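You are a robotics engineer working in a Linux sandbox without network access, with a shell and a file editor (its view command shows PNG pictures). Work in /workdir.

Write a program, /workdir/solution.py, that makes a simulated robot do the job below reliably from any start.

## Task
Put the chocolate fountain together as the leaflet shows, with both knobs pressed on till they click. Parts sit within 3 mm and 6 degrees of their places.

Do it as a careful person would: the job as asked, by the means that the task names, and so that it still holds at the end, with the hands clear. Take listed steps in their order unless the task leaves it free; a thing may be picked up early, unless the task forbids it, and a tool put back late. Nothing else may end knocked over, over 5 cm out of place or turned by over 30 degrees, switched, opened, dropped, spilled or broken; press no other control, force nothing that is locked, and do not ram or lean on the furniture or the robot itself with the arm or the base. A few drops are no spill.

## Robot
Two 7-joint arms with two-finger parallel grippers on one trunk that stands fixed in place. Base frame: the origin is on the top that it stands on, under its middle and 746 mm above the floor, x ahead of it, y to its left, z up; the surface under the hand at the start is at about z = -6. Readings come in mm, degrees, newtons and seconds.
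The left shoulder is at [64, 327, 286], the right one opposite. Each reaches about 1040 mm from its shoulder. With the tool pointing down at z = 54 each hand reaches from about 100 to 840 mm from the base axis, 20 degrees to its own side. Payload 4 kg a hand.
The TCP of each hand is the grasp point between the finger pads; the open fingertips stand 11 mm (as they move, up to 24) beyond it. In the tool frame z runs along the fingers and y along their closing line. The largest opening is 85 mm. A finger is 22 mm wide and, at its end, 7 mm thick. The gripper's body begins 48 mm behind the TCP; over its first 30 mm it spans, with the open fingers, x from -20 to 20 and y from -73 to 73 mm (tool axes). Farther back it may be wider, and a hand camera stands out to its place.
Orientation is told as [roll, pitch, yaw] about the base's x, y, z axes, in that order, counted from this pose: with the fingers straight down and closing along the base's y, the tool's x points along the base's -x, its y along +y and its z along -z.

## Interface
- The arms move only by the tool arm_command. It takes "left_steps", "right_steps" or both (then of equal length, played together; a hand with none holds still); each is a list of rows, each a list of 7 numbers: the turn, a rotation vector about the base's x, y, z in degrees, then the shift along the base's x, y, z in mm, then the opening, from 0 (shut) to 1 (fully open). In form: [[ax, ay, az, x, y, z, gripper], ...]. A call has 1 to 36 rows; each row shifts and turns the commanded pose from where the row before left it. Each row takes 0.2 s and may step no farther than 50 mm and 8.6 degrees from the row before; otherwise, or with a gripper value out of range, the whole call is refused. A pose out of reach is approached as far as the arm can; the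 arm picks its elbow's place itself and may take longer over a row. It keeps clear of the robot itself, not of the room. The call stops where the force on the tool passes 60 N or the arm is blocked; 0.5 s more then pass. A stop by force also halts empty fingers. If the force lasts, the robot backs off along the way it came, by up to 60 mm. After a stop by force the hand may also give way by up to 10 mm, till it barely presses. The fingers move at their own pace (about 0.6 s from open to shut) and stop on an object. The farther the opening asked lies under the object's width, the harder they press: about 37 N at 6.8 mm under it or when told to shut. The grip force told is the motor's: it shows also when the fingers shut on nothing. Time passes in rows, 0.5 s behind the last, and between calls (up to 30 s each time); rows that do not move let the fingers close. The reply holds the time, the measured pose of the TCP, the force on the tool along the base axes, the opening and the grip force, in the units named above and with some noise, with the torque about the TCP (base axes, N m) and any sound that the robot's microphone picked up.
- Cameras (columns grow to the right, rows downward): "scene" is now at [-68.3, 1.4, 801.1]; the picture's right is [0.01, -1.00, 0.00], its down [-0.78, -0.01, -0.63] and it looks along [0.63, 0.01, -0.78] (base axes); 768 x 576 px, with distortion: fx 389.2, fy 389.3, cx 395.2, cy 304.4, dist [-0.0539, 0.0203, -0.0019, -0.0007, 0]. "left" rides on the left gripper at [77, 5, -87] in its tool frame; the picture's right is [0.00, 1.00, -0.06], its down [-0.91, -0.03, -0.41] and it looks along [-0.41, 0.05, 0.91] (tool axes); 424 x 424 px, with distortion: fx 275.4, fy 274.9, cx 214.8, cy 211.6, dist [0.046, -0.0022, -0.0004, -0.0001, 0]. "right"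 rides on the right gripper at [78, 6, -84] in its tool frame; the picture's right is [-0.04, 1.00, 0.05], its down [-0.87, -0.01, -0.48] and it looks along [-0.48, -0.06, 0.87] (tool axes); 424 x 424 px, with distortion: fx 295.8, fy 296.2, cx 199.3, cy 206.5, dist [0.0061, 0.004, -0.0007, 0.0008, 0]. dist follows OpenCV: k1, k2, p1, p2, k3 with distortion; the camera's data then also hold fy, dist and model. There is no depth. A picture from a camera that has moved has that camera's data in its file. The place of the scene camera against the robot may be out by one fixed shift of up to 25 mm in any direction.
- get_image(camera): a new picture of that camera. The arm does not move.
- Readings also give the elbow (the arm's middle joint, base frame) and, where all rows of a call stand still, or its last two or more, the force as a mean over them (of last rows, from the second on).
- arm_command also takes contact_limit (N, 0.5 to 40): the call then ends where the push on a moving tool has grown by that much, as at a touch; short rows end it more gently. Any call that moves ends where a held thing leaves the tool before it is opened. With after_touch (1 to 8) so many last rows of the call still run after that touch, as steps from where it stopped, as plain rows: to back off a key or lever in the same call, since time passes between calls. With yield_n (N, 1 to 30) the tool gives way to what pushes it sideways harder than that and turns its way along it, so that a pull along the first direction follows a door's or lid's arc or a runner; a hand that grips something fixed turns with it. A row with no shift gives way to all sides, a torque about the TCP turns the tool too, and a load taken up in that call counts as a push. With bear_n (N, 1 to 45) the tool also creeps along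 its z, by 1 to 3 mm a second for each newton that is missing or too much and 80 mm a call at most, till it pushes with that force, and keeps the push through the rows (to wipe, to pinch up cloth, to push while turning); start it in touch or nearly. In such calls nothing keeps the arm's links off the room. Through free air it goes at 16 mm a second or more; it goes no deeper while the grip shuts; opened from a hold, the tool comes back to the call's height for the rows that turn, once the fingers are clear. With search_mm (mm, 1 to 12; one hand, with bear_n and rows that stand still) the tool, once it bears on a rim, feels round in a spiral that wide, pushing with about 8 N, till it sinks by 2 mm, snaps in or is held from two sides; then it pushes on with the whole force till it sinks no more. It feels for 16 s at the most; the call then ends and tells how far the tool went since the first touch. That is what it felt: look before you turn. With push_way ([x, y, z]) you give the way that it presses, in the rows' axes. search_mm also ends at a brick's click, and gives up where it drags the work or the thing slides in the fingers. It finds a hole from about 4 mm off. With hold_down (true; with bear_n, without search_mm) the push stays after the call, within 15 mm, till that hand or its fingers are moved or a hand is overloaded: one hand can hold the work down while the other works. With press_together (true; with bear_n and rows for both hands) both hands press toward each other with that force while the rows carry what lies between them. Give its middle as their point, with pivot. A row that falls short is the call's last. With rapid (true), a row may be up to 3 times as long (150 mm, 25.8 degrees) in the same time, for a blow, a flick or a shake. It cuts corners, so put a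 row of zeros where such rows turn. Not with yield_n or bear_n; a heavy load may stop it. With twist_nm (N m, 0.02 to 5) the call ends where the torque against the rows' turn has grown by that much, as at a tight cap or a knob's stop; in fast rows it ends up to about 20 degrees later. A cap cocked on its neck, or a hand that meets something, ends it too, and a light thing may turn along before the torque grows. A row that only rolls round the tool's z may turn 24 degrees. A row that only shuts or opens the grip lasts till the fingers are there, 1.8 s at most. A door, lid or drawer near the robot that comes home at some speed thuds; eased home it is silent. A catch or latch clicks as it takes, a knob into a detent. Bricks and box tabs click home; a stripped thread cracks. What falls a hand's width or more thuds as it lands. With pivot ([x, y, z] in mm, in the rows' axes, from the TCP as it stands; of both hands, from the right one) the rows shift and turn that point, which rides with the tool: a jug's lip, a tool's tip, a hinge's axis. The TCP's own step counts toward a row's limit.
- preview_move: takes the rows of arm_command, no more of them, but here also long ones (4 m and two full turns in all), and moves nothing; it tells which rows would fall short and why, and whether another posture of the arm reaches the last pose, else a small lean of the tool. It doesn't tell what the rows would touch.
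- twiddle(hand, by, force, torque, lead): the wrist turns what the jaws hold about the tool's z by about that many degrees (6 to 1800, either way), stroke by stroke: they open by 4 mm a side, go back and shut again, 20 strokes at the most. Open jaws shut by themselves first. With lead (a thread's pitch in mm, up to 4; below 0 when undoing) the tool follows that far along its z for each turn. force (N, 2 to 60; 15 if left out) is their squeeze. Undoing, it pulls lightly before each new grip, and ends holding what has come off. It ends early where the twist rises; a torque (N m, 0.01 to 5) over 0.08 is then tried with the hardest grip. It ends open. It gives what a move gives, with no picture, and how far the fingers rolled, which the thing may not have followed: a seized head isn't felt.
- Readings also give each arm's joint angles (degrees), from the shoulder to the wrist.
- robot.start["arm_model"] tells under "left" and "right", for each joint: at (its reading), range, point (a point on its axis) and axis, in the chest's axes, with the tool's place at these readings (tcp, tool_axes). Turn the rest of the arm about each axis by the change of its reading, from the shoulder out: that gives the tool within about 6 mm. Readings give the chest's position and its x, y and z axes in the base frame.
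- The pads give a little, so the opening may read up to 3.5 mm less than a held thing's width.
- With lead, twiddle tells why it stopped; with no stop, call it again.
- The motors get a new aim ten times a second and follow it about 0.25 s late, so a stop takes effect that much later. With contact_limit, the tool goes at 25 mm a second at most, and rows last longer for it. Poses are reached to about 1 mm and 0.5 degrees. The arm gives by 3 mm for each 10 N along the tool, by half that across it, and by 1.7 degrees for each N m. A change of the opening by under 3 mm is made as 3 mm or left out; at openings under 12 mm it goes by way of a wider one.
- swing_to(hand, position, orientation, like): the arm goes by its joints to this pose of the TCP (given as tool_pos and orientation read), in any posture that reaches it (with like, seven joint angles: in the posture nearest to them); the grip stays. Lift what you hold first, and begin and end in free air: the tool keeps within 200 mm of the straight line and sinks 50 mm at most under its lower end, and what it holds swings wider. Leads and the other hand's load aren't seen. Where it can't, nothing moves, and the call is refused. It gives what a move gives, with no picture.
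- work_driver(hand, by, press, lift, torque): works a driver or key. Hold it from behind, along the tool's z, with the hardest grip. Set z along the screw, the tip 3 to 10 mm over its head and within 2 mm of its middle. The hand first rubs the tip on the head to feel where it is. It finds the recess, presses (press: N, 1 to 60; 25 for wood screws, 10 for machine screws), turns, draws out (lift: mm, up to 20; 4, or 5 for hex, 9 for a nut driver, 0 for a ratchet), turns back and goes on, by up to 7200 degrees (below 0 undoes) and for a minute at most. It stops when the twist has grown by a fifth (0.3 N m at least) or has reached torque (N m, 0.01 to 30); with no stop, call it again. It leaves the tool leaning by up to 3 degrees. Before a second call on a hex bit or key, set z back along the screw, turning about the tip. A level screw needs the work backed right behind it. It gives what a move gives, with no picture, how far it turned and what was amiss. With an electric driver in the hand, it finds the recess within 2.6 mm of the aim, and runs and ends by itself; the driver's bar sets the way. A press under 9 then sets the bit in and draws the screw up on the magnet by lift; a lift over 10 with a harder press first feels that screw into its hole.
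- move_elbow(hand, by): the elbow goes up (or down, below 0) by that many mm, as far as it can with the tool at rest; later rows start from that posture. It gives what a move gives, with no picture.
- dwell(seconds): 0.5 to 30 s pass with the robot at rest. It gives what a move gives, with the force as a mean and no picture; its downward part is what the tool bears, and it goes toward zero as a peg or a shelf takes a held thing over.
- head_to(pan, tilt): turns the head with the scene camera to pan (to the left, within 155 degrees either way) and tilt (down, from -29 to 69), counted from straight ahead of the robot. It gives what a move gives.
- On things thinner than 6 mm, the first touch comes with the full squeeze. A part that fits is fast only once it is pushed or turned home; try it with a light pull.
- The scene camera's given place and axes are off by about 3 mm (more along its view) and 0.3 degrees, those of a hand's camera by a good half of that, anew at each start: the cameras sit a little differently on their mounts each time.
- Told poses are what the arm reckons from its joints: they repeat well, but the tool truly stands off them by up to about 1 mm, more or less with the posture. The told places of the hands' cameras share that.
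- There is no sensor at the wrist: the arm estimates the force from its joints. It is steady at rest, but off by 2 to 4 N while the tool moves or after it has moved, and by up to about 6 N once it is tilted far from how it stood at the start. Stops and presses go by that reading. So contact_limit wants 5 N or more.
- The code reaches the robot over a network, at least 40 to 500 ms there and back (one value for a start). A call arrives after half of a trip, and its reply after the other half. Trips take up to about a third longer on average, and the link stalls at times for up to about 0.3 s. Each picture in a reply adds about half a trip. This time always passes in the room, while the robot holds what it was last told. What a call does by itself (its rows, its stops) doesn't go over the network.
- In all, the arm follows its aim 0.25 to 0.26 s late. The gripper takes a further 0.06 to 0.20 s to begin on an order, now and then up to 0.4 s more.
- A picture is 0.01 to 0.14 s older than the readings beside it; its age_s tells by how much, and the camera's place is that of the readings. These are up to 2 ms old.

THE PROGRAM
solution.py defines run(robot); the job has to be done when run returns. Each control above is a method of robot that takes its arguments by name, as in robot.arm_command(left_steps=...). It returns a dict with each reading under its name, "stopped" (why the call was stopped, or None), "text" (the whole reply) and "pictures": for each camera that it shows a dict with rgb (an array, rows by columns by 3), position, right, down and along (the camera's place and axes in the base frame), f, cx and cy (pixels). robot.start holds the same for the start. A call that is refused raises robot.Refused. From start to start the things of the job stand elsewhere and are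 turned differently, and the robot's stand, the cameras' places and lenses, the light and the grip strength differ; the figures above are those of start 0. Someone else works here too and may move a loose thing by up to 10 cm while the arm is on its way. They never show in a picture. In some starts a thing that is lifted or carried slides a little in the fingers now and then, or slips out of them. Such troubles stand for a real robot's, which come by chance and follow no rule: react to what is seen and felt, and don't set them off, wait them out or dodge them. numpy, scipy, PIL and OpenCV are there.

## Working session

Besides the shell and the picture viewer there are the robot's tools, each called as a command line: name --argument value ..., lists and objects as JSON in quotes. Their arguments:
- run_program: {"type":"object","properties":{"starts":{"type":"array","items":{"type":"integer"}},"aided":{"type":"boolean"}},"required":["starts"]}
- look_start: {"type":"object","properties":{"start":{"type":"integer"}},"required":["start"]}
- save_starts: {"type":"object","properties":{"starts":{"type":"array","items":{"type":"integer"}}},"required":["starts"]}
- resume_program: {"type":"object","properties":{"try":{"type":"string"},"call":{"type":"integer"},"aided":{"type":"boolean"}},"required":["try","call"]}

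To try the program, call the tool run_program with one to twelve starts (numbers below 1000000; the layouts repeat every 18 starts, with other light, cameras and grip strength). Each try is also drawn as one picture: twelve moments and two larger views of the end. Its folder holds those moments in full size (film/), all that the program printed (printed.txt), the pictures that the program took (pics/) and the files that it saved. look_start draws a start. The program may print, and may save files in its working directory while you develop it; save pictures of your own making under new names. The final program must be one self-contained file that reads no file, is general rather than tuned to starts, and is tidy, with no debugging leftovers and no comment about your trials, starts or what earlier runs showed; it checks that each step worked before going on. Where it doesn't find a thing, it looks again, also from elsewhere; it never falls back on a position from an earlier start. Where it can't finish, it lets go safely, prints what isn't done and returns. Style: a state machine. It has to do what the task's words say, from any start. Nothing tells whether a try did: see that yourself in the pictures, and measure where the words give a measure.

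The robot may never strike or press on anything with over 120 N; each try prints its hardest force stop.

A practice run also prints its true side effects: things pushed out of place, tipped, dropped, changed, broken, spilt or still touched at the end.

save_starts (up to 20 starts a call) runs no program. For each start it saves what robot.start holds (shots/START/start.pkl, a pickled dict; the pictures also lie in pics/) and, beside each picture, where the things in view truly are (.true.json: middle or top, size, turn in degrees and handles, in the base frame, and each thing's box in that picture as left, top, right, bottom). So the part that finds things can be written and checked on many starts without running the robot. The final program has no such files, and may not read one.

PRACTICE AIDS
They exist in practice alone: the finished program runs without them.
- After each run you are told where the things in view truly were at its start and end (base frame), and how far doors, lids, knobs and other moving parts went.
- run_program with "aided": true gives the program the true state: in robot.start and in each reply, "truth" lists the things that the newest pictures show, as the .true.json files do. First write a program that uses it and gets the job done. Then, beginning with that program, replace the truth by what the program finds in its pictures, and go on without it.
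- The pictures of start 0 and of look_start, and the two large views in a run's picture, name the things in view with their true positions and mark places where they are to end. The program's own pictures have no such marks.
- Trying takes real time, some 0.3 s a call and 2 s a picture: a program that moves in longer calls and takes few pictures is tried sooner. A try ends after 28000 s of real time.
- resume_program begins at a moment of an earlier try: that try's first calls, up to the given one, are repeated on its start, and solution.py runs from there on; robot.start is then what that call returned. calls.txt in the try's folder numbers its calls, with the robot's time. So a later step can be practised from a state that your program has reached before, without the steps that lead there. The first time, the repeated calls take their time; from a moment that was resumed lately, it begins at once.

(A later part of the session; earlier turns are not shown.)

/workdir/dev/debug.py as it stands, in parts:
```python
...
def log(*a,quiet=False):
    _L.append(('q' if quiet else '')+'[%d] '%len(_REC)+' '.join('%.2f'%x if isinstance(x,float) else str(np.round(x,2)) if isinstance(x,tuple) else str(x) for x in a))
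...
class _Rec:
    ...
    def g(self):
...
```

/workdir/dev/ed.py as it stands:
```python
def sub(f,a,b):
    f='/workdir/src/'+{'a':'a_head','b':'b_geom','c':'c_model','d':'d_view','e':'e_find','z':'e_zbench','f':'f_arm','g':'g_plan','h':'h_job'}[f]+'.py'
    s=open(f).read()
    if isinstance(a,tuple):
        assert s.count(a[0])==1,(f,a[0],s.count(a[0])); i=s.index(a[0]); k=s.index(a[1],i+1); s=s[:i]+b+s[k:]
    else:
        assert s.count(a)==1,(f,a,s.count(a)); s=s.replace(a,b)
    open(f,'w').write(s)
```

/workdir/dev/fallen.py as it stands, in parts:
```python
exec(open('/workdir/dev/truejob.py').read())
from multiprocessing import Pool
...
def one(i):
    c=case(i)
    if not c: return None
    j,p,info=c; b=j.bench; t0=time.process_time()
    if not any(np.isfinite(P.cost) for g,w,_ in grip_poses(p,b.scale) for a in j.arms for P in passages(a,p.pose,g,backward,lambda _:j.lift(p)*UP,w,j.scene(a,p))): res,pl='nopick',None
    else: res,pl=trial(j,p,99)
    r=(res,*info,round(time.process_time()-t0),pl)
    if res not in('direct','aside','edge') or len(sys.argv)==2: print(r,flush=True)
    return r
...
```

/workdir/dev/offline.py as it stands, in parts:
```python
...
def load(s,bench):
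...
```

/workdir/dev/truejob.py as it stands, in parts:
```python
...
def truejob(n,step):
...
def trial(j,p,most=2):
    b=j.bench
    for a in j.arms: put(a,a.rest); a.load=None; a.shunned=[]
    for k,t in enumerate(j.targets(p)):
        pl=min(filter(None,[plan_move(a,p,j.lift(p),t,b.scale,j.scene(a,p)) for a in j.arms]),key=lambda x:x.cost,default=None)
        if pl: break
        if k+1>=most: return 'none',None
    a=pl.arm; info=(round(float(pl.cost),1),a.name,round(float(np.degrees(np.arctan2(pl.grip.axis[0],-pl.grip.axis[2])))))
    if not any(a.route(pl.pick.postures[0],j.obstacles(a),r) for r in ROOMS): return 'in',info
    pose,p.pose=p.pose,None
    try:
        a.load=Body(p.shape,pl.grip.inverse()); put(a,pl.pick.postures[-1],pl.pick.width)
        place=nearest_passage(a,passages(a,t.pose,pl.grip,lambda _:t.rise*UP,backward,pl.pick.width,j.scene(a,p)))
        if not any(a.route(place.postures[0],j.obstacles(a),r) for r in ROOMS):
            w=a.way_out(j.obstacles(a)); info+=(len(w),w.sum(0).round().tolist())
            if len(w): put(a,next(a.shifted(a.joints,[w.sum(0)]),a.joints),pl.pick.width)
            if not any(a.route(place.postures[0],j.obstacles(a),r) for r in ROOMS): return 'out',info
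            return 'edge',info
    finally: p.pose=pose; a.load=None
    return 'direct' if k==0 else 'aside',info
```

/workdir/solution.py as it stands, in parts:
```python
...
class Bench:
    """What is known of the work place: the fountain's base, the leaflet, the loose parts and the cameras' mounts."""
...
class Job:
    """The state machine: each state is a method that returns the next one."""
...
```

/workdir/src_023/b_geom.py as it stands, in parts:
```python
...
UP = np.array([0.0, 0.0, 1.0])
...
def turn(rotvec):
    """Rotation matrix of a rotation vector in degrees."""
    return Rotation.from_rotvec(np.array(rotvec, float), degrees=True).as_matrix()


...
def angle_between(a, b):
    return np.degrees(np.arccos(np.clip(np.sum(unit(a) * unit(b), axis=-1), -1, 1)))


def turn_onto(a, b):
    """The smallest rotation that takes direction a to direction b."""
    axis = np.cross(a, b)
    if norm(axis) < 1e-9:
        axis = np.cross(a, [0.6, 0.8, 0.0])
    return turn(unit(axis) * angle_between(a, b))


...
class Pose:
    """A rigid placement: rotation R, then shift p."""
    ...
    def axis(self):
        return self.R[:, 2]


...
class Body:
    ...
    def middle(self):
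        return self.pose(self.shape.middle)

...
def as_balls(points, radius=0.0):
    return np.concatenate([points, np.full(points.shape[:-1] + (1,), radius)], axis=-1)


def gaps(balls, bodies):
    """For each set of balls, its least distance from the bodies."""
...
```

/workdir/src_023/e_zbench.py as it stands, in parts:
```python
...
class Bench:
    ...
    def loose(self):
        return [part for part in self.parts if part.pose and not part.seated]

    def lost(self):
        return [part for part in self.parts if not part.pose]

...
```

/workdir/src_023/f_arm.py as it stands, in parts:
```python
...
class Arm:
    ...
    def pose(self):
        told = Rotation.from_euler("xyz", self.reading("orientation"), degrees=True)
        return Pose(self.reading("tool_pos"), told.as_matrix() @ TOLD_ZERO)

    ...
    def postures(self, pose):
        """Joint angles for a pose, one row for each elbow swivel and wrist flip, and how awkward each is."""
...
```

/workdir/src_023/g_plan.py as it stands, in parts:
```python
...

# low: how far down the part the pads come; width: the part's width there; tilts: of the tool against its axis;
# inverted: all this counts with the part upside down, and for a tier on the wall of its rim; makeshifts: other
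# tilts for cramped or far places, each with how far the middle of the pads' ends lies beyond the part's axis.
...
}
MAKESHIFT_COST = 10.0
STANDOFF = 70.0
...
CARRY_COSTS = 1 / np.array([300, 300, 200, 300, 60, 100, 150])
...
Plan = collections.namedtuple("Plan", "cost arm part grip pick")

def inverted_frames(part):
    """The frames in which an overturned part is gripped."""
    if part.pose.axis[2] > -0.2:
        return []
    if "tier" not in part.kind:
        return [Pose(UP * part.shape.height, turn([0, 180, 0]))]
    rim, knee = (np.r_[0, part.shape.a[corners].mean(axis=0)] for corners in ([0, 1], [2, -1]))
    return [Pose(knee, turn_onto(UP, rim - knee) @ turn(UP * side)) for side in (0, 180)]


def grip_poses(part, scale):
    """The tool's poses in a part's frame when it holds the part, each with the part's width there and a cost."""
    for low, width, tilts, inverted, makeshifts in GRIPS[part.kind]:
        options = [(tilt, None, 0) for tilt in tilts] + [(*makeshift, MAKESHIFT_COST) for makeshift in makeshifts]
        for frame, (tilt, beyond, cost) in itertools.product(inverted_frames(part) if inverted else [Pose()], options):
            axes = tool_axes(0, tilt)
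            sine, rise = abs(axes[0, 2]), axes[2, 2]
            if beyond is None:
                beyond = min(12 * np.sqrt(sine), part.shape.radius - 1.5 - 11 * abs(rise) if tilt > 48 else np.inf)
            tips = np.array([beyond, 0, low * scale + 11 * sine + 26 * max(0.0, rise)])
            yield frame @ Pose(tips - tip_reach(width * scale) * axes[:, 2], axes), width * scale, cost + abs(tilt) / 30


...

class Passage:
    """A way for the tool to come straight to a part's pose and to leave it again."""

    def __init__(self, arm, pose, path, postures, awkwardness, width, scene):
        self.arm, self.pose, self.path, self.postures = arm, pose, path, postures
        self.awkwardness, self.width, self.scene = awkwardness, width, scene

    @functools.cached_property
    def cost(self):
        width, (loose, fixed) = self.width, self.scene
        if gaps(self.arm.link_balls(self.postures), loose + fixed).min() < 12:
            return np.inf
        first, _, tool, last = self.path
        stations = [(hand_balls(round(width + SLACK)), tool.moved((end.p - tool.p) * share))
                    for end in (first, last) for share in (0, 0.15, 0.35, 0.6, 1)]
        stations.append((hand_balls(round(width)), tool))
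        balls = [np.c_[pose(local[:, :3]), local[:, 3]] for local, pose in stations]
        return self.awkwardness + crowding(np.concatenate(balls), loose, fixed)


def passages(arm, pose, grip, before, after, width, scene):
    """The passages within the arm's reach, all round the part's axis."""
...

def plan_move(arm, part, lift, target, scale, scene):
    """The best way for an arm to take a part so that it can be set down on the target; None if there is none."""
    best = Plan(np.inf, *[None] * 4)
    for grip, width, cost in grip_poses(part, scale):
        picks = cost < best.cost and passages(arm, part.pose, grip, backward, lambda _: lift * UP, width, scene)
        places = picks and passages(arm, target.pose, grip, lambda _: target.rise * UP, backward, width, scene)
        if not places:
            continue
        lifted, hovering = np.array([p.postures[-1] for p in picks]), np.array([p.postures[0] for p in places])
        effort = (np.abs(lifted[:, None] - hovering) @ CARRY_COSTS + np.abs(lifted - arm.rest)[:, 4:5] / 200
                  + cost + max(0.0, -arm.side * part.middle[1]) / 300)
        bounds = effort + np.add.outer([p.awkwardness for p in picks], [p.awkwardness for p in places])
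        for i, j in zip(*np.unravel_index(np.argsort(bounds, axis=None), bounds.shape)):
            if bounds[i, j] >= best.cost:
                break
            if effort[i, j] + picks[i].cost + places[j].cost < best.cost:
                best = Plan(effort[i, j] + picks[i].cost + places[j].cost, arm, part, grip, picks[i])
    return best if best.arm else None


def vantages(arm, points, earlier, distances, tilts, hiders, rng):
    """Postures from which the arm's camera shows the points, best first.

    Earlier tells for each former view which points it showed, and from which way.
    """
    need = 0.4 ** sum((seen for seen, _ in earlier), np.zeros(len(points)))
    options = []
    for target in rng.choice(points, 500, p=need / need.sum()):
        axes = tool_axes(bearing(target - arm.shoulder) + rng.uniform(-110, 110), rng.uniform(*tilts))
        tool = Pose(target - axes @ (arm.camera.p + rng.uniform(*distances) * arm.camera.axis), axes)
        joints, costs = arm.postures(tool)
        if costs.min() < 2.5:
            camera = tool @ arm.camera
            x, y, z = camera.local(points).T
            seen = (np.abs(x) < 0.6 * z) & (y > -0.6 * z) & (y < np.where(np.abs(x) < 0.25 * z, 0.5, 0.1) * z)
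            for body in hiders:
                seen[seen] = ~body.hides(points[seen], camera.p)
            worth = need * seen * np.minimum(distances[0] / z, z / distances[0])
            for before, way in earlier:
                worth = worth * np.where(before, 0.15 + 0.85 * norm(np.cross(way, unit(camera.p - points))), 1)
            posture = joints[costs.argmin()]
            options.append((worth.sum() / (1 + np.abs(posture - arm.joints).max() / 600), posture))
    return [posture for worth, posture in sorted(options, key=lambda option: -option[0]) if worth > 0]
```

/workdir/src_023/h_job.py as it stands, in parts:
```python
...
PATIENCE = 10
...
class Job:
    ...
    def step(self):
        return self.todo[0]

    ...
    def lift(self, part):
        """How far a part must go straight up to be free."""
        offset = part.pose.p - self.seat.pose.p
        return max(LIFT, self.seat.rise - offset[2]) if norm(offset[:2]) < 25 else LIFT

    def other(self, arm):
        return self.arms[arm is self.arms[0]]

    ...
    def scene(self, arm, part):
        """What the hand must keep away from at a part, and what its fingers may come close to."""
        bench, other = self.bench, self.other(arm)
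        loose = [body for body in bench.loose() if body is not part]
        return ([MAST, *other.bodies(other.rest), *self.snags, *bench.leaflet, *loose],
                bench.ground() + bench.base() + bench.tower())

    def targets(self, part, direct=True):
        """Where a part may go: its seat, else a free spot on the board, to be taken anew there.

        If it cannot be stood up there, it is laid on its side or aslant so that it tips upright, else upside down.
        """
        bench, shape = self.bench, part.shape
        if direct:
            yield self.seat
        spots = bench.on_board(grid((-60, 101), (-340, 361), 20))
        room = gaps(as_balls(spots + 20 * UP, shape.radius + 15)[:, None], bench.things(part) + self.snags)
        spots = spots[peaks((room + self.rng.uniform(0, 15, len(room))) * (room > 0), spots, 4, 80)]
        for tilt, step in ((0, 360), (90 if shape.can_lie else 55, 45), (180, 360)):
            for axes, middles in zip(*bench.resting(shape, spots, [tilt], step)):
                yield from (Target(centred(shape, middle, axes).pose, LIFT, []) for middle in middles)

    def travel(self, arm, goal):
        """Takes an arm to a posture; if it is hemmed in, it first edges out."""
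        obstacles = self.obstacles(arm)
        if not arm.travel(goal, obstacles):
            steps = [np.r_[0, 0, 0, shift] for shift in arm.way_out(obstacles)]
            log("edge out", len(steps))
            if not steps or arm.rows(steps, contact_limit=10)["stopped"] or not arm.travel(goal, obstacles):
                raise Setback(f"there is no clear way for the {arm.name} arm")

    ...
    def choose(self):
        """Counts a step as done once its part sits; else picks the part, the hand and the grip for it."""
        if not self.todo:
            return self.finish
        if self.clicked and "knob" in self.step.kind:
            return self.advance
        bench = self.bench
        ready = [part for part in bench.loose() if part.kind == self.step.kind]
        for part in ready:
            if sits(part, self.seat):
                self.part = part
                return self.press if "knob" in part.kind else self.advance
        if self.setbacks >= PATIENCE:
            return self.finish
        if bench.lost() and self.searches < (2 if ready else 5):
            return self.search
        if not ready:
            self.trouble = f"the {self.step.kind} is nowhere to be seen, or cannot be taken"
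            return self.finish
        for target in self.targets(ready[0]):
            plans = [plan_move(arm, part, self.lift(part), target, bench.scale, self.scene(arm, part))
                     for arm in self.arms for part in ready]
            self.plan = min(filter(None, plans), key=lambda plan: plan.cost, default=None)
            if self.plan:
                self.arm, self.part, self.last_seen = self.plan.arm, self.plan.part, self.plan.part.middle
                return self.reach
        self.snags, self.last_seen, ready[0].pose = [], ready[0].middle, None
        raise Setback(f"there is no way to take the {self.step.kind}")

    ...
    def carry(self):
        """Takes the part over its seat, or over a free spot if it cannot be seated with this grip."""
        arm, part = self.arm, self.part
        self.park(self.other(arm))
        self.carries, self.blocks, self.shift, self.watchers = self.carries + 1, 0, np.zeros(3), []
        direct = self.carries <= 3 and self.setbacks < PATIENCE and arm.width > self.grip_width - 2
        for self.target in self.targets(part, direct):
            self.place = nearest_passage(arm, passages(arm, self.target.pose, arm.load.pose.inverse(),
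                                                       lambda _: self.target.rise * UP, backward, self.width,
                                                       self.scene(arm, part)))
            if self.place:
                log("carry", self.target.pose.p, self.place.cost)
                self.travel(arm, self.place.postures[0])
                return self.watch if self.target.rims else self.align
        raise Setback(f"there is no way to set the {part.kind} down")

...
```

```bash
tail -n +22 /tmp/bash_jobs.1000/cdd374cf25bc/stdout
```

```text
('nopick', 202, 101, 'tube', 0, 90, 'Revolved', [-20.0, -34.0, 80.0], [555.0, -116.0], 150, 3, None)
('in', 250, 113, 'tube', 40, 90, 'leaflet', [-338.0, 305.0, 7.0], [256.0, 307.0], -130, 6, (7.5, 'right', 90))
('nopick', 263, 108, 'heat knob', 35, 90, 'Revolved', [130.0, 11.0, 13.0], [638.0, 29.0], 170, 3, None)
('nopick', 280, 107, 'tube', 1, 90, 'Block', [87.0, 158.0, 21.0], [669.0, 26.0], -100, 3, None)
('nopick', 284, 111, 'tube', 9, 90, 'Block', [95.0, 165.0, 21.0], [606.0, 137.0], -100, 3, None)
('nopick', 296, 105, 'seal ring', 4, 0, 'tube', [-39.0, 270.0, 3.0], [553.0, 224.0], 0, 4, None)
('nopick', 307, 98, 'motor knob', 8, 90, 'Block', [11.0, 203.0, 13.0], [533.0, 219.0], -130, 2, None)
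('nopick', 331, 104, 'auger', 6, 90, 'tube', [-15.0, 350.0, 10.0], [705.0, 208.0], 120, 3, None)
('nopick', 332, 105, 'tube', 8, 90, 'Block', [-97.0, 113.0, 21.0], [478.0, 76.0], -80, 3, None)
('nopick', 334, 107, 'tube', 5, 90, 'Block', [-90.0, 182.0, 20.0], [503.0, 52.0], -100, 3, None)
('nopick', 349, 104, 'crown', 30, 90, 'Revolved', [-109.0, -73.0, 27.0], [385.0, -56.0], -20, 1, None)
('nopick', 358, 113, 'crown', 60, 90, 'Revolved', [222.0, -177.0, 13.0], [775.0, -140.0], 40, 1, None)
('nopick', 365, 102, 'auger', 6, 90, 'leaflet', [-230.0, 342.0, -4.0], [401.0, 278.0], -90, 3, None)
```

```bash
cd /workdir && sleep 100; tail -n 4 /tmp/bash_jobs.1000/cdd374cf25bc/stdout; cat > /tmp/e1.py <<'EOF'
exec(open('/workdir/dev/ed.py').read())
sub('g',('def inverted_frames','def grip_poses'),'')
sub('g',('\n# low: how far down the part','MAKESHIFT_COST = '),'''

def own_frame(_):
    return [Pose()]


def if_inverted(part):
    """The frames in which an overturned part is gripped: upside down, and for a tier on the wall of its rim."""
    if part.pose.axis[2] > -0.2:
        return []
    if "tier" not in part.kind:
        return [Pose(UP * part.shape.height, turn([0, 180, 0]))]
    rim, knee = (np.r_[0, part.shape.a[corners].mean(axis=0)] for corners in ([0, 1], [2, -1]))
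    return [Pose(knee, turn_onto(UP, rim - knee) @ turn(UP * side)) for side in (0, 180)]


def if_lying(part):
    return [Pose()] if abs(part.pose.axis[2]) < 0.5 else []


def by_the_ends(part):
    """The frames in which a lying part is gripped from end to end."""
    return [Pose(part.shape.middle, turn([side, 0, 0])) for side in (90, -90) for _ in if_lying(part)]


# low: how far down the part the pads come; width: the part's width there; tilts: of the tool against its axis;
# makeshifts: other tilts for cramped or far places, each with how far the pads' ends lie beyond the axis;
# frames: gives the frames on the part in which all this counts.
Grip = collections.namedtuple("Grip", "low width tilts makeshifts frames", defaults=[(), own_frame])
STEEP = ((20, -6.5), (10, -6.5), (0, -6.5), (0, 6.5), (-6, 6.5), (-14, 6.5), (-24, 2), (-35, -6))
ACROSS = [(side * tilt, side * 4.5) for tilt in (90, 74, 106, 58, 122) for side in (1, -1)]
ENDWISE = [(0, 0)]
KNOB_GRIPS = [Grip(7, 26.8, (0, 10, 20, 30, 45)), Grip(4, 26.8, (52, 60, 70), STEEP),
              Grip(3, 26.8, (0, 25, 50, 56), STEEP, if_inverted), Grip(-5, 26.8, (), ACROSS, if_lying),
              Grip(-5, 17.9, (), ENDWISE, by_the_ends)]
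RIM_GRIP = Grip(3, 4, (0, 25, 40, 52, 62, 68), (), if_inverted)
GRIPS = {
    "seal ring": [Grip(1.2, 46, (0, 10, 20, 30),
                       ((50, 10.5), (40, 9.5), (0, -5), (0, 5), (-10, -5), (-20, -7), (-30, -8.5)))],
    "auger": [Grip(122, 20.6, (0, 15, 30, 45, 60, 75, 90)),
              *(Grip(low, 20.6, (60, 75, 90, 100)) for low in (100, 80, 60)),
              *(Grip(low, 20.6, (), ACROSS[:6], if_lying) for low in (100, 65, 35))],
    "tube": [Grip(38.5, 30.4, (15, 30, 45, 52, 60, 70, 80, 90, 98, 106, 114), STEEP),
             Grip(35, 41, (15, 45, 55), STEEP, if_inverted), Grip(9, 41, (), ACROSS, if_lying),
             Grip(-7, 62, (), ENDWISE, by_the_ends)],
    "large tier": [Grip(25, 46, (30, 45, 52, 60, 70, 80), STEEP), RIM_GRIP],
    "medium tier": [Grip(25, 46, (15, 30, 45, 52, 60, 70, 80), STEEP), RIM_GRIP],
    "small tier": [Grip(25, 46, (0, 15, 30, 45, 60), STEEP), RIM_GRIP],
    "crown": [Grip(14, 54, (0, 15, 30, 45, 60, 75), STEEP), Grip(13, 40.4, (0, 25, 50, 56), STEEP, if_inverted),
              Grip(11, 54, (), ACROSS, if_lying), Grip(-7, 26.6, (), ENDWISE, by_the_ends)],
    "heat knob": KNOB_GRIPS,
    "motor knob": KNOB_GRIPS,
}
''')
sub('g',"    for low, width, tilts, inverted, makeshifts in GRIPS","    for low, width, tilts, makeshifts, frames in GRIPS")
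sub('g',"inverted_frames(part) if inverted else [Pose()], options","frames(part), options")
sub('h',"(90 if shape.can_lie else 55, 45)","(-90 if shape.can_lie else 55, 45)")
EOF
python3 /tmp/e1.py; sed -i "s/    else: res,pl=trial(j,p,99)/    else: res,pl=trial(j,p,99) if not os.environ.get('PICK') else ('direct',None)/" dev/fallen.py; PICK=1 python3 dev/fallen.py 12,15,22,26,38,39,57,59,74,86,94,102,103,108,148,151,161,169,178,202,250,263,280,284,296,307,331,332,334,349,358,365 | grep -v "^('direct"
```

```text
('nopick', 384, 103, 'auger', 14, 90, 'leaflet', [-175.0, 124.0, -4.0], [422.0, 52.0], -90, 3, None)
('nopick', 394, 113, 'tube', 3, 90, 'heat knob', [39.0, 324.0, 21.0], [605.0, 325.0], -60, 1, None)
[(('auger', 'aside'), 2), (('auger', 'direct'), 35), (('auger', 'edge'), 2), (('auger', 'nopick'), 4), (('crown', 'aside'), 14), (('crown', 'direct'), 22), (('crown', 'edge'), 1), (('crown', 'nopick'), 5), (('heat knob', 'aside'), 9), (('heat knob', 'direct'), 17), (('heat knob', 'edge'), 2), (('heat knob', 'nopick'), 3), (('large tier', 'aside'), 17), (('large tier', 'direct'), 19), (('medium tier', 'aside'), 13), (('medium tier', 'direct'), 24), (('motor knob', 'aside'), 16), (('motor knob', 'direct'), 18), (('motor knob', 'nopick'), 5), (('seal ring', 'direct'), 29), (('seal ring', 'nopick'), 4), (('small tier', 'aside'), 14), (('small tier', 'direct'), 24), (('small tier', 'edge'), 1), (('tube', 'aside'), 23), (('tube', 'direct'), 62), (('tube', 'in'), 1), (('tube', 'nopick'), 12)]
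398 12,15,22,26,38,39,57,59,74,86,94,102,103,108,148,151,161,169,178,202,250,263,280,284,296,307,331,332,334,349,358,365,384,394
('nopick', 15, 112, 'motor knob', 5, 180, 'Block', [83.0, 94.0, 9.0], [674.0, 67.0], 50, 4, None)
('nopick', 57, 100, 'seal ring', 2, 0, 'auger', [-82.0, 284.0, 3.0], [467.0, 158.0], 0, 5, None)
('nopick', 94, 101, 'seal ring', 1, 0, 'auger', [-61.0, 213.0, 3.0], [520.0, 119.0], 0, 5, None)
('nopick', 108, 97, 'seal ring', 7, 0, 'tube', [202.0, 66.0, -11.0], [728.0, 45.0], 0, 2, None)
('nopick', 296, 105, 'seal ring', 4, 0, 'tube', [-39.0, 270.0, 3.0], [553.0, 224.0], 0, 4, None)
('nopick', 307, 98, 'motor knob', 8, 90, 'Block', [11.0, 203.0, 13.0], [533.0, 219.0], -130, 3, None)
('nopick', 332, 105, 'tube', 8, 90, 'Block', [-97.0, 113.0, 21.0], [478.0, 76.0], -80, 5, None)
[(('auger', 'direct'), 3), (('crown', 'direct'), 5), (('heat knob', 'direct'), 3), (('motor knob', 'direct'), 3), (('motor knob', 'nopick'), 2), (('seal ring', 'nopick'), 4), (('tube', 'direct'), 11), (('tube', 'nopick'), 1)]
32 15,57,94,108,296,307,332
```

```bash
cd /workdir && cat > /tmp/e1.py <<'EOF'
exec(open('/workdir/dev/ed.py').read())
sub('g',('def plan_move','def vantages'),'''class Hold:
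    """One grip of one arm on a part."""

    def __init__(self, arm, part, lift, scene, grip, width, cost):
        self.arm, self.part, self.lift, self.scene, self.grip, self.width = arm, part, lift, scene, grip, width
        self.cost = cost + max(0.0, -arm.side * part.middle[1]) / 300

    @functools.cached_property
    def picks(self):
        """The passages for taking the part, unless none of them is clear."""
        found = passages(self.arm, self.part.pose, self.grip, backward, upward(self.lift), self.width, self.scene)
        return found if any(passage.cost < np.inf for passage in found) else []

    def places(self, target):
        return passages(self.arm, target.pose, self.grip, upward(target.rise), backward, self.width, self.scene)


def plan_move(holds, target):
    """The best way to take a part by one of the holds and to set it down on the target; None if there is none."""
    best = Plan(np.inf, *[None] * 4)
    for hold in sorted(holds, key=lambda option: option.cost):
        places = hold.cost < best.cost and hold.picks and hold.places(target)
        if not places:
            continue
        arm, picks = hold.arm, hold.picks
        lifted, hovering = np.array([p.postures[-1] for p in picks]), np.array([p.postures[0] for p in places])
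        effort = np.abs(lifted[:, None] - hovering) @ CARRY_COSTS + np.abs(lifted - arm.rest)[:, 4:5] / 200 + hold.cost
        bounds = effort + np.add.outer([p.awkwardness for p in picks], [p.awkwardness for p in places])
        for i, j in zip(*np.unravel_index(np.argsort(bounds, axis=None), bounds.shape)):
            if bounds[i, j] >= best.cost:
                break
            if picks[i].cost < np.inf and effort[i, j] + picks[i].cost + places[j].cost < best.cost:
                best = Plan(effort[i, j] + picks[i].cost + places[j].cost, arm, hold.part, hold.grip, picks[i])
    return best if best.arm else None


''')
sub('g','''class Passage:''','''def upward(rise):
    return lambda _: rise * UP


class Passage:''')
sub('h','''lambda _: self.target.rise * UP, backward, self.width,''','''upward(self.target.rise), backward, self.width,''')
sub('h',('        for target in self.targets(ready[0]):','        self.snags, self.last_seen, ready[0].pose'),'''        for parts in (ready, *([part] for part in bench.neighbours(ready[0]))):
            self.plan = self.plan_for(parts, parts is ready)
            if self.plan:
                self.arm, self.part, self.last_seen = self.plan.arm, self.plan.part, self.plan.part.middle
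                return self.reach
''')
sub('h','''        """Counts a step as done once its part sits; else picks the part, the hand and the grip for it."""''','''        """Counts a step as done once its part sits; else picks hand and grip for the part, or for one in its way."""''')
sub('h','''    def travel(self, arm, goal):''','''    def plan_for(self, parts, direct):
        """The best way to take one of some like parts to the first target that can be had; None if there is none."""
        holds = [Hold(arm, part, self.lift(part), self.scene(arm, part), *grip)
                 for arm in self.arms for part in parts for grip in grip_poses(part, self.bench.scale)]
        return next(filter(None, (plan_move(holds, target) for target in self.targets(parts[0], direct))), None)

    def travel(self, arm, goal):''')
sub('h','''        direct = self.carries <= 3 and self.setbacks < PATIENCE and arm.width > self.grip_width - 2
        for self.target in self.targets(part, direct):''','''        hopeful = self.carries <= 3 and self.setbacks < PATIENCE and arm.width > self.grip_width - 2
        for self.target in self.targets(part, hopeful and part.kind == self.step.kind):''')
sub('z','''    def lost(self):''','''    def neighbours(self, part):
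        """The loose parts of other kinds close to a part, the nearest first."""
        skin = as_balls(part.pose(part.shape.skin(8)))
        rooms = {other: gaps(skin, [other]) for other in self.loose() if other.kind != part.kind}
        return [other for other in sorted(rooms, key=rooms.get) if rooms[other] < 35]

    def lost(self):''')
s=open('/workdir/dev/truejob.py').read()
i=s.index("    for k,t in enumerate(j.targets(p)):"); k=s.index("    a=pl.arm;")
s=s[:i]+'''    p0=p
    for p in (p0,*b.neighbours(p0)):
        holds=[Hold(a,p,j.lift(p),j.scene(a,p),*g) for a in j.arms for g in grip_poses(p,b.scale)]
        for k,t in enumerate(j.targets(p,p is p0),p is not p0):
            pl=plan_move(holds,t)
            if pl: break
        if pl: break
    else: return 'none',None
    j.last=(p,t,pl)
'''+s[k:]
s=s.replace("info=(round(float(pl.cost),1),a.name,","info=(round(float(pl.cost),1),p.kind,round(pl.pick.width),k,a.name,")
open('/workdir/dev/truejob.py','w').write(s)
s=open('/workdir/dev/fallen.py').read()
i=s.index("    if not any(np.isfinite"); k=s.index("    r=(res,*info")
s=s[:i]+'''    pl=[]
    while True:
        res,x=trial(j,p); pl.append(x)
        if res in('none','in','out') or j.last[1].rims: break
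        j.last[0].pose=j.last[1].pose if not 30<angle_between(j.last[1].pose.axis,UP)<70 else Pose(np.r_[j.last[1].pose.p[:2],b.fountain.p[2]])
        if len(pl)>5: res='loop'; break
'''+s[k:]
s=s.replace("or len(sys.argv)==2: print","or len(sys.argv)==2 or len(pl)>3: print")
open('/workdir/dev/fallen.py','w').write(s)
EOF
python3 /tmp/e1.py; time python3 dev/fallen.py 12,15,22,26,38,39,57,59,74,86,94,102,103,108,148,151,161,169,178,202,250,263,280,284,296,307,331,332,334,349,358,365,384,394 | sed 's/\.0\b//g; s/, /,/g' | cut -c1-260
```

```text
('none',15,112,'motor knob',5,180,'Block',[83,94,9],[674,67],50,5,[None])
('direct',12,109,'tube',1,90,'leaflet',[-175,144,7],[382,5],110,7,[(14.4,'tube',60,5,'right',0),(6.2,'tube',29,0,'right',70)])
('direct',22,101,'crown',8,90,'leaflet',[-171,-333,13],[407,-396],50,4,[(11.5,'crown',25,5,'right',0),(5.9,'crown',51,0,'right',60)])
('direct',26,105,'heat knob',60,90,'Revolved',[-25,450,-1],[590,400],170,6,[(13.6,'heat knob',18,5,'right',0),(7.9,'heat knob',27,0,'left',52)])
('direct',38,99,'tube',38,90,'tube',[142,-0,20],[662,-13],80,7,[(14.3,'tube',61,5,'right',0),(6.2,'tube',30,0,'right',60)])
('direct',39,100,'motor knob',11,90,'Block',[78,202,13],[615,71],140,6,[(11.5,'motor knob',17,5,'right',0),(7.3,'motor knob',26,0,'right',60)])
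('direct',57,100,'seal ring',2,0,'auger',[-82,284,3],[467,158],0,5,[(0.7,'auger',20,1,'left',0),(1.1,'seal ring',44,0,'left',0)])
('direct',59,102,'crown',26,90,'Revolved',[122,-51,27],[699,-119],20,3,[(17.2,'crown',51,0,'right',90)])
('direct',86,111,'motor knob',12,90,'Block',[60,207,13],[574,178],-50,4,[(11.6,'motor knob',17,6,'left',0),(5.5,'motor knob',26,0,'right',52)])
('direct',74,99,'tube',22,90,'Revolved',[134,21,21],[657,8],180,8,[(14.3,'tube',40,5,'left',-90),(6.2,'tube',30,0,'right',60)])
('direct',94,101,'seal ring',1,0,'auger',[-61,213,3],[520,119],0,5,[(0.6,'auger',20,1,'left',0),(1,'seal ring',44,0,'left',0)])
('direct',102,109,'tube',14,90,'small tier',[194,-2,7],[731,-155],110,4,[(16.6,'tube',40,0,'right',74)])
('direct',103,110,'tube',8,90,'Block',[98,131,21],[626,104],110,5,[(17,'tube',41,0,'left',-74)])
('direct',108,97,'seal ring',7,0,'tube',[202,66,-11],[728,45],0,2,[(1.2,'tube',30,1,'left',15),(1.1,'seal ring',45,0,'left',10)])
('direct',151,104,'crown',40,90,'leaflet',[-71,-132,27],[378,-123],30,3,[(17.2,'crown',52,0,'right',-90)])
('direct',148,101,'auger',1,90,'Block',[129,143,10],[699,50],-140,5,[(17.4,'auger',20,0,'right',-74)])
('direct',161,114,'motor knob',10,90,'Block',[88,193,13],[620,161],150,6,[(11.8,'motor knob',17,5,'right',0),(6.1,'motor knob',25,0,'left',60)])
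('direct',169,104,'heat knob',60,90,'Revolved',[51,327,13],[741,151],60,6,[(11.9,'heat knob',17,5,'left',0),(6.3,'heat knob',26,0,'left',60)])
('direct',178,113,'tube',0,90,'heat knob',[34,319,21],[600,320],-50,2,[(14.7,'tube',38,0,'left',58)])
('in',250,113,'tube',40,90,'leaflet',[-338,305,7],[256,307],-130,2,[(7.5,'tube',28,0,'right',90)])
('direct',202,101,'tube',0,90,'Revolved',[-20,-34,80],[555,-116],150,8,[(12.5,'tube',59,5,'right',0),(5.9,'tube',29,0,'right',52)])
('direct',263,108,'heat knob',35,90,'Revolved',[130,11,13],[638,29],170,7,[(13.3,'heat knob',17,6,'left',0),(6,'heat knob',26,0,'left',52)])
('direct',280,107,'tube',1,90,'Block',[87,158,21],[669,26],-100,7,[(13.1,'tube',58,5,'right',0),(5.4,'tube',29,0,'right',52)])
('direct',284,111,'tube',9,90,'Block',[95,165,21],[606,137],-100,6,[(11.4,'tube',59,5,'left',0),(6.7,'tube',29,0,'right',60)])
('direct',296,105,'seal ring',4,0,'tube',[-39,270,3],[553,224],0,6,[(1.4,'tube',30,1,'left',15),(4,'seal ring',46,0,'left',10)])
('none',307,98,'motor knob',8,90,'Block',[11,203,13],[533,219],-130,3,[None])
('none',332,105,'tube',8,90,'Block',[-97,113,21],[478,76],-80,4,[None])
('direct',331,104,'auger',6,90,'tube',[-15,350,10],[705,208],120,7,[(15.2,'auger',20,5,'left',-90),(7.4,'auger',20,0,'left',100)])
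('direct',349,104,'crown',30,90,'Revolved',[-109,-73,27],[385,-56],-20,5,[(19,'crown',52,0,'left',106)])
('direct',334,107,'tube',5,90,'Block',[-90,182,20],[503,52],-100,7,[(11.1,'tube',58,5,'left',0),(5.2,'tube',29,0,'right',45)])
('direct',358,113,'crown',60,90,'Revolved',[222,-177,13],[775,-140],40,2,[(16.9,'crown',50,0,'right',106)])
('direct',365,102,'auger',6,90,'leaflet',[-230,342,-4],[401,278],-90,4,[(17.2,'auger',19,0,'left',74)])
('direct',394,113,'tube',3,90,'heat knob',[39,324,21],[605,325],-60,2,[(15.2,'tube',38,0,'left',-58)])
('direct',384,103,'auger',14,90,'leaflet',[-175,124,-4],[422,52],-90,5,[(17,'auger',19,0,'left',74)])
[(('auger','direct'),4),(('crown','direct'),5),(('heat knob','direct'),3),(('motor knob','direct'),3),(('motor knob','none'),2),(('seal ring','direct'),4),(('tube','direct'),11),(('tube','in'),1),(('tube','none'),1)]
34 15,250,307,332
real	1m25.646s
user	2m49.130s
sys	0m0.143s
```

```bash
cd /workdir && python3 - <<'EOF'
import pickle
K={round(pickle.load(open(f'/workdir/shots/{n}/start.pkl','rb'))['pictures']['scene']['f'],3):k for k,n in enumerate([97,99,100,105])}
print(K)
open('dev/phases.py','w').write(f'''

_K={K!r}
'''+'''_G=dict(GRIPS); _PH={}; _plan=Job.plan_for; _targets=Job.targets; _release=Job.release; _nb=Bench.neighbours
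def _phases(self):
    k=_K[round(self.link.robot.start['pictures']['scene']['f'],3)]; n=11-len(self.todo)
    if n not in _PH:
        s=1 if k==0 else -1
        if k<2: _PH[n]={0:['nb'],1:['lay',('across',s,35 if k==0 else 100)],2:['lay',('across',s,9)],4:['lay','ends'],8:['lay','ends',('across',s,11)],9:['lay','ends'],10:['lay',('across',s,-5)]}.get(n,[])
        else: _PH[n]=[('steep',(n*3+k*4)%8)] if n>1 else []
    return _PH[n]
def plan_for(self,parts,direct):
    ph=(_phases(self) or [None])[0]; kind=parts[0].kind; G=_G[kind]; log('PHASE',ph)
    if ph=='nb':
        Bench.neighbours=lambda b,p:[q for q in b.loose() if q.kind=='auger']
        if direct: return _plan(self,self.bench.neighbours(None),False)
    Bench.neighbours=_nb
    if ph=='ends': G=[g for g in G if g.frames is by_the_ends]
    if isinstance(ph,tuple) and ph[0]=='across': G=[g._replace(makeshifts=[m for m in g.makeshifts if m[0]*ph[1]>0]) for g in G if g.frames is if_lying and g.low==ph[2]]
    if isinstance(ph,tuple) and ph[0]=='steep': G=[g._replace(tilts=(),makeshifts=[STEEP[ph[1]]]) for g in G if g.makeshifts is STEEP]
    GRIPS[kind]=G; p=_plan(self,parts,direct); GRIPS[kind]=_G[kind]
    if not p and ph: log('PHASE impossible'); _phases(self).pop(0); return plan_for(self,parts,direct)
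    return p
def targets(self,part,direct=True):
    ph=(_phases(self) or [None])[0]
    return (t for t in _targets(self,part,direct) if ph!='lay' or abs(t.pose.axis[2])<.2)
def release(self):
    if _phases(self): _phases(self).pop(0); self.setbacks=0
    return _release(self)
Job.plan_for=plan_for; Job.targets=targets; Job.release=release
''')
EOF
cat src/*.py dev/debug.py dev/phases.py > solution.py; python3 -c "import solution"
```

```text
{342.5: 0, 313.2: 1, 386.3: 2, 328.3: 3}
```

run_program --starts '[97,99,100,105]' --aided true

```text
start 97: the program ran to its end; ended at 360 s after 132 calls; force stops 0; side effects: none; picture: runs/036_start97/film.png
truly, at the start (base frame, mm): seal ring middle [693.0, 352.0, 14.0]; auger middle [487.0, 217.0, 88.0], turned 29.0 degrees; tower tube middle [689.0, 59.0, 41.0], turned 1.0 degrees; large fountain tier middle [455.0, -215.0, 29.0], turned -93.0 degrees; tower tube middle [592.0, 213.0, 41.0], turned -35.0 degrees; medium fountain tier middle [658.0, -324.0, 29.0], turned 1.0 degrees; tower tube middle [536.0, 375.0, 41.0], turned 130.0 degrees; small fountain tier middle [664.0, -149.0, 29.0], turned -169.0 degrees; fountain crown middle [563.0, -355.0, 23.0], turned 5.0 degrees; heat knob middle [592.0, 354.0, 19.0], turned -12.0 degrees; motor knob middle [433.0, 377.0, 19.0], turned -111.0 degrees; chocolate fountain leaflet middle [259.0, 88.0, 134.0], turned 87.0 degrees; chocolate fountain base middle [529.0, 35.0, 55.0], turned 85.0 degrees; fountain work board middle [547.0, 6.0, 11.0], turned 85.0 degrees
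truly, at the end (base frame, mm): seal ring middle [526.0, 0.0, 72.0]; auger middle [489.0, 254.0, 20.0], turned 90.0 degrees; tower tube middle [689.0, 59.0, 41.0], turned 1.0 degrees; large fountain tier middle [455.0, -215.0, 29.0], turned -93.0 degrees; tower tube middle [592.0, 213.0, 41.0], turned -35.0 degrees; medium fountain tier middle [658.0, -324.0, 29.0], turned 1.0 degrees; tower tube middle [536.0, 375.0, 41.0], turned 130.0 degrees; small fountain tier middle [664.0, -149.0, 29.0], turned -169.0 degrees; heat knob middle [592.0, 354.0, 19.0], turned -12.0 degrees; motor knob middle [433.0, 377.0, 19.0], turned -111.0 degrees; chocolate fountain leaflet middle [259.0, 88.0, 134.0], turned 87.0 degrees; chocolate fountain base middle [529.0, 35.0, 55.0], turned 85.0 degrees; fountain work board middle [547.0, 6.0, 11.0], turned 85.0 degrees
 return _wrapit(obj, method, *args, **kwds)
    result = getattr(arr, method)(*args, **kwds)
numpy._core._exceptions._UFuncNoLoopError: ufunc 'multiply' did not contain a loop with signature matching types (dtype('<U21'), dtype('float64')) -> None

start 99: the program ran to its end; ended at 303 s after 133 calls; force stops 0; side effects: none; picture: runs/036_start99/film.png
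truly, at the start (base frame, mm): seal ring middle [634.0, 400.0, 15.0]; auger middle [470.0, 228.0, 89.0], turned 89.0 degrees; tower tube middle [674.0, 280.0, 42.0], turned -82.0 degrees; large fountain tier middle [427.0, -233.0, 30.0], turned 31.0 degrees; tower tube middle [717.0, 391.0, 42.0], turned 92.0 degrees; medium fountain tier middle [597.0, -372.0, 30.0], turned 128.0 degrees; tower tube middle [690.0, 72.0, 42.0], turned 65.0 degrees; small fountain tier middle [660.0, -232.0, 30.0], turned -32.0 degrees; fountain crown middle [557.0, -161.0, 25.0], turned -39.0 degrees; heat knob middle [573.0, 338.0, 20.0], turned 24.0 degrees; motor knob middle [598.0, 296.0, 20.0], turned -48.0 degrees; chocolate fountain leaflet middle [239.0, -35.0, 124.0], turned 87.0 degrees; chocolate fountain base middle [528.0, 41.0, 57.0], turned 83.0 degrees; fountain work board middle [544.0, 12.0, 13.0], turned 83.0 degrees
truly, at the end (base frame, mm): seal ring middle [523.0, 3.0, 74.0]; auger middle [495.0, 268.0, 22.0], turned -89.0 degrees; tower tube middle [674.0, 280.0, 42.0], turned -82.0 degrees; tower tube middle [717.0, 391.0, 42.0], turned 92.0 degrees; medium fountain tier middle [597.0, -372.0, 30.0], turned 128.0 degrees; tower tube middle [690.0, 72.0, 42.0], turned 65.0 degrees; small fountain tier middle [660.0, -232.0, 30.0], turned -32.0 degrees; fountain crown middle [557.0, -161.0, 25.0], turned -39.0 degrees; heat knob middle [573.0, 338.0, 20.0], turned 24.0 degrees; motor knob middle [598.0, 296.0, 20.0], turned -48.0 degrees; chocolate fountain base middle [528.0, 41.0, 57.0], turned 83.0 degrees; chocolate fountain leaflet middle [239.0, -35.0, 124.0], turned 87.0 degrees; fountain work board middle [544.0, 12.0, 13.0], turned 83.0 degrees
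 return _wrapit(obj, method, *args, **kwds)
    result = getattr(arr, method)(*args, **kwds)
numpy._core._exceptions._UFuncNoLoopError: ufunc 'multiply' did not contain a loop with signature matching types (dtype('<U21'), dtype('float64')) -> None

start 100: the program ran to its end; ended at 286 s after 127 calls; force stops 0; side effects: none; picture: runs/036_start100/film.png
truly, at the start (base frame, mm): seal ring middle [553.0, 242.0, 13.0]; auger middle [445.0, 132.0, 85.0], turned 150.0 degrees; tower tube middle [448.0, 226.0, 39.0], turned 55.0 degrees; large fountain tier middle [472.0, -315.0, 28.0], turned 112.0 degrees; tower tube middle [612.0, 144.0, 39.0], turned -70.0 degrees; medium fountain tier middle [610.0, -486.0, 28.0], turned 54.0 degrees; tower tube middle [669.0, 187.0, 39.0], turned -63.0 degrees; small fountain tier middle [666.0, -305.0, 28.0], turned 152.0 degrees; fountain crown middle [410.0, -473.0, 22.0], turned 28.0 degrees; heat knob middle [697.0, 262.0, 18.0], turned -98.0 degrees; motor knob middle [645.0, 270.0, 18.0], turned -98.0 degrees; chocolate fountain base middle [533.0, -82.0, 53.0], turned 87.0 degrees; chocolate fountain leaflet middle [271.0, -182.0, 126.0], turned 85.0 degrees; fountain work board middle [551.0, -109.0, 10.0], turned 87.0 degrees
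truly, at the end (base frame, mm): seal ring middle [532.0, -116.0, 70.0]; auger middle [531.0, -117.0, 158.0], turned 128.0 degrees; tower tube middle [448.0, 226.0, 39.0], turned 55.0 degrees; large fountain tier middle [472.0, -315.0, 28.0], turned 112.0 degrees; tower tube middle [612.0, 144.0, 39.0], turned -70.0 degrees; medium fountain tier middle [610.0, -486.0, 28.0], turned 54.0 degrees; tower tube middle [669.0, 187.0, 39.0], turned -63.0 degrees; small fountain tier middle [666.0, -305.0, 28.0], turned 152.0 degrees; fountain crown middle [410.0, -473.0, 22.0], turned 28.0 degrees; heat knob middle [697.0, 262.0, 18.0], turned -98.0 degrees; motor knob middle [645.0, 270.0, 18.0], turned -98.0 degrees; chocolate fountain base middle [533.0, -82.0, 53.0], turned 87.0 degrees; fountain work board middle [551.0, -109.0, 10.0], turned 87.0 degrees; chocolate fountain leaflet middle [271.0, -182.0, 126.0], turned 85.0 degrees
 return _wrapit(obj, method, *args, **kwds)
    result = getattr(arr, method)(*args, **kwds)
numpy._core._exceptions._UFuncNoLoopError: ufunc 'multiply' did not contain a loop with signature matching types (dtype('<U21'), dtype('float64')) -> None

start 105: the program ran to its end; ended at 266 s after 114 calls; force stops 0; side effects: none; picture: runs/036_start105/film.png
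truly, at the start (base frame, mm): seal ring middle [688.0, 214.0, 12.0]; auger middle [505.0, 228.0, 87.0], turned -25.0 degrees; tower tube middle [818.0, 275.0, 15.0], turned 90.0 degrees; large fountain tier middle [520.0, -251.0, 27.0], turned -106.0 degrees; tower tube middle [600.0, 216.0, 39.0], turned 6.0 degrees; medium fountain tier middle [663.0, -403.0, 27.0], turned 31.0 degrees; tower tube middle [612.0, 297.0, 39.0], turned 162.0 degrees; small fountain tier middle [687.0, -277.0, 27.0], turned -138.0 degrees; fountain crown middle [415.0, -282.0, 22.0], turned -127.0 degrees; heat knob middle [497.0, 350.0, 17.0], turned -162.0 degrees; motor knob middle [692.0, -133.0, 17.0], turned 1.0 degrees; chocolate fountain leaflet middle [319.0, 9.0, 120.0], turned 84.0 degrees; chocolate fountain base middle [564.0, -10.0, 54.0], turned 83.0 degrees; fountain work board middle [580.0, -40.0, 10.0], turned 83.0 degrees
truly, at the end (base frame, mm): seal ring middle [558.0, -49.0, 72.0]; auger middle [559.0, -47.0, 163.0], turned -48.0 degrees; tower tube middle [818.0, 275.0, 15.0], turned 90.0 degrees; large fountain tier middle [520.0, -251.0, 27.0], turned -106.0 degrees; tower tube middle [600.0, 216.0, 39.0], turned 6.0 degrees; medium fountain tier middle [663.0, -403.0, 27.0], turned 31.0 degrees; tower tube middle [612.0, 297.0, 39.0], turned 162.0 degrees; small fountain tier middle [687.0, -277.0, 27.0], turned -138.0 degrees; fountain crown middle [415.0, -282.0, 22.0], turned -127.0 degrees; heat knob middle [497.0, 350.0, 17.0], turned -162.0 degrees; motor knob middle [692.0, -133.0, 17.0], turned 1.0 degrees; chocolate fountain leaflet middle [319.0, 9.0, 120.0], turned 84.0 degrees; chocolate fountain base middle [564.0, -10.0, 54.0], turned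 83.0 degrees; fountain work board middle [580.0, -40.0, 10.0], turned 83.0 degrees
 return _wrapit(obj, method, *args, **kwds)
    result = getattr(arr, method)(*args, **kwds)
numpy._core._exceptions._UFuncNoLoopError: ufunc 'multiply' did not contain a loop with signature matching types (dtype('<U21'), dtype('float64')) -> None
```

```bash
cd /workdir && grep -B2 -A6 'in plan_for' runs/036_start97/log.txt | head -12 | cut -c1-150; sed -i "s/log('PHASE',ph)/log('PHASE',str(ph))/" dev/phases.py; cat src/*.py dev/debug.py dev/phases.py > solution.py; grep -v '^q' runs/036_start97/log.txt | grep '^\[' | grep -v ' look ' | cut -c1-130
```

```text
    self.plan = self.plan_for(parts, parts is ready)
                ~~~~~~~~~~~~~^^^^^^^^^^^^^^^^^^^^^^^
  File "solution.py", line 2167, in plan_for
    ph=(_phases(self) or [None])[0]; kind=parts[0].kind; G=_G[kind]; log('PHASE',ph)
                                                                     ~~~^^^^^^^^^^^^
  File "solution.py", line 2110, in log
    _L.append(('q' if quiet else '')+'[%d] '%len(_REC)+' '.join('%.2f'%x if isinstance(x,float) else str(np.round(x,2)) if isinstance(x,tuple) else st
                                                       ~~~~~~~~^^^^^^^^^^^^^^^^^^^^^^^^^^^^^^^^^^^^^^^^^^^^^^^^^^^^^^^^^^^^^^^^^^^^^^^^^^^^^^^^^^^^^^^
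  File "solution.py", line 2110, in <genexpr>
[52] SURVEY [526.7   -1.56   9.94] 97.77 cpu 55.18 lost []
[52] PHASE nb
[52] == plan auger left [487. 217.  87.] tilt 0 az 30 cost 0.19 0.55 cpu 0.14 clock 142.50
[61] grasp 20.14 20.30 34.9
[62] carry [489.06 256.59   9.94] 0.30
[64] held 1 [0.39 0.29 0.34 0.2  0.18] [-0.24 -0.43  0.27] [-0.05  0.18 -0.  ]
[67] touch -0.23 -8 [ 0.6 -0.7  0.4]
[67] release -0.23 [ 0.6 -0.7  0.4]
[70] SETBACK in release the auger had to be set aside
[72] PHASE None
[72] == plan seal ring left [693. 352.  13.] tilt 0 az 220 cost 0.13 0.61 cpu 0.12 clock 216.10
[82] grasp 44.97 35.50 0.0
[83] carry [526.7   -1.56  68.6 ] 0.24
[88] held ring 1.00 0.50
[92] held ring 1.00 -0.25
[100] release 2.38 [-1.  -1.8  2.3]
[105] over seal ring 2 [0.64 0.64 0.26 0.64] [-0.3   2.09  0.84] 0.89
[105] PHASE lay
[105] == plan auger right [489. 257.  87.] tilt 60 az 59 cost 0.22 6.60 cpu 3.67 clock 280.60
[118] grasp 20.14 20.30 35.4
[120] carry [566.28 256.59  18.09] 1.29
[124] held 1 [0.44 0.38 0.27 0.22 0.2 ] [0.51 0.34 0.59] [ 0.1  -0.12  0.17]
[127] touch 1.53 -8 [ 1.9 -1.8  2.3]
[127] release 1.53 [ 1.9 -1.8  2.3]
[130] SETBACK in release the auger had to be set aside
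[132] Traceback (most recent call last):
```

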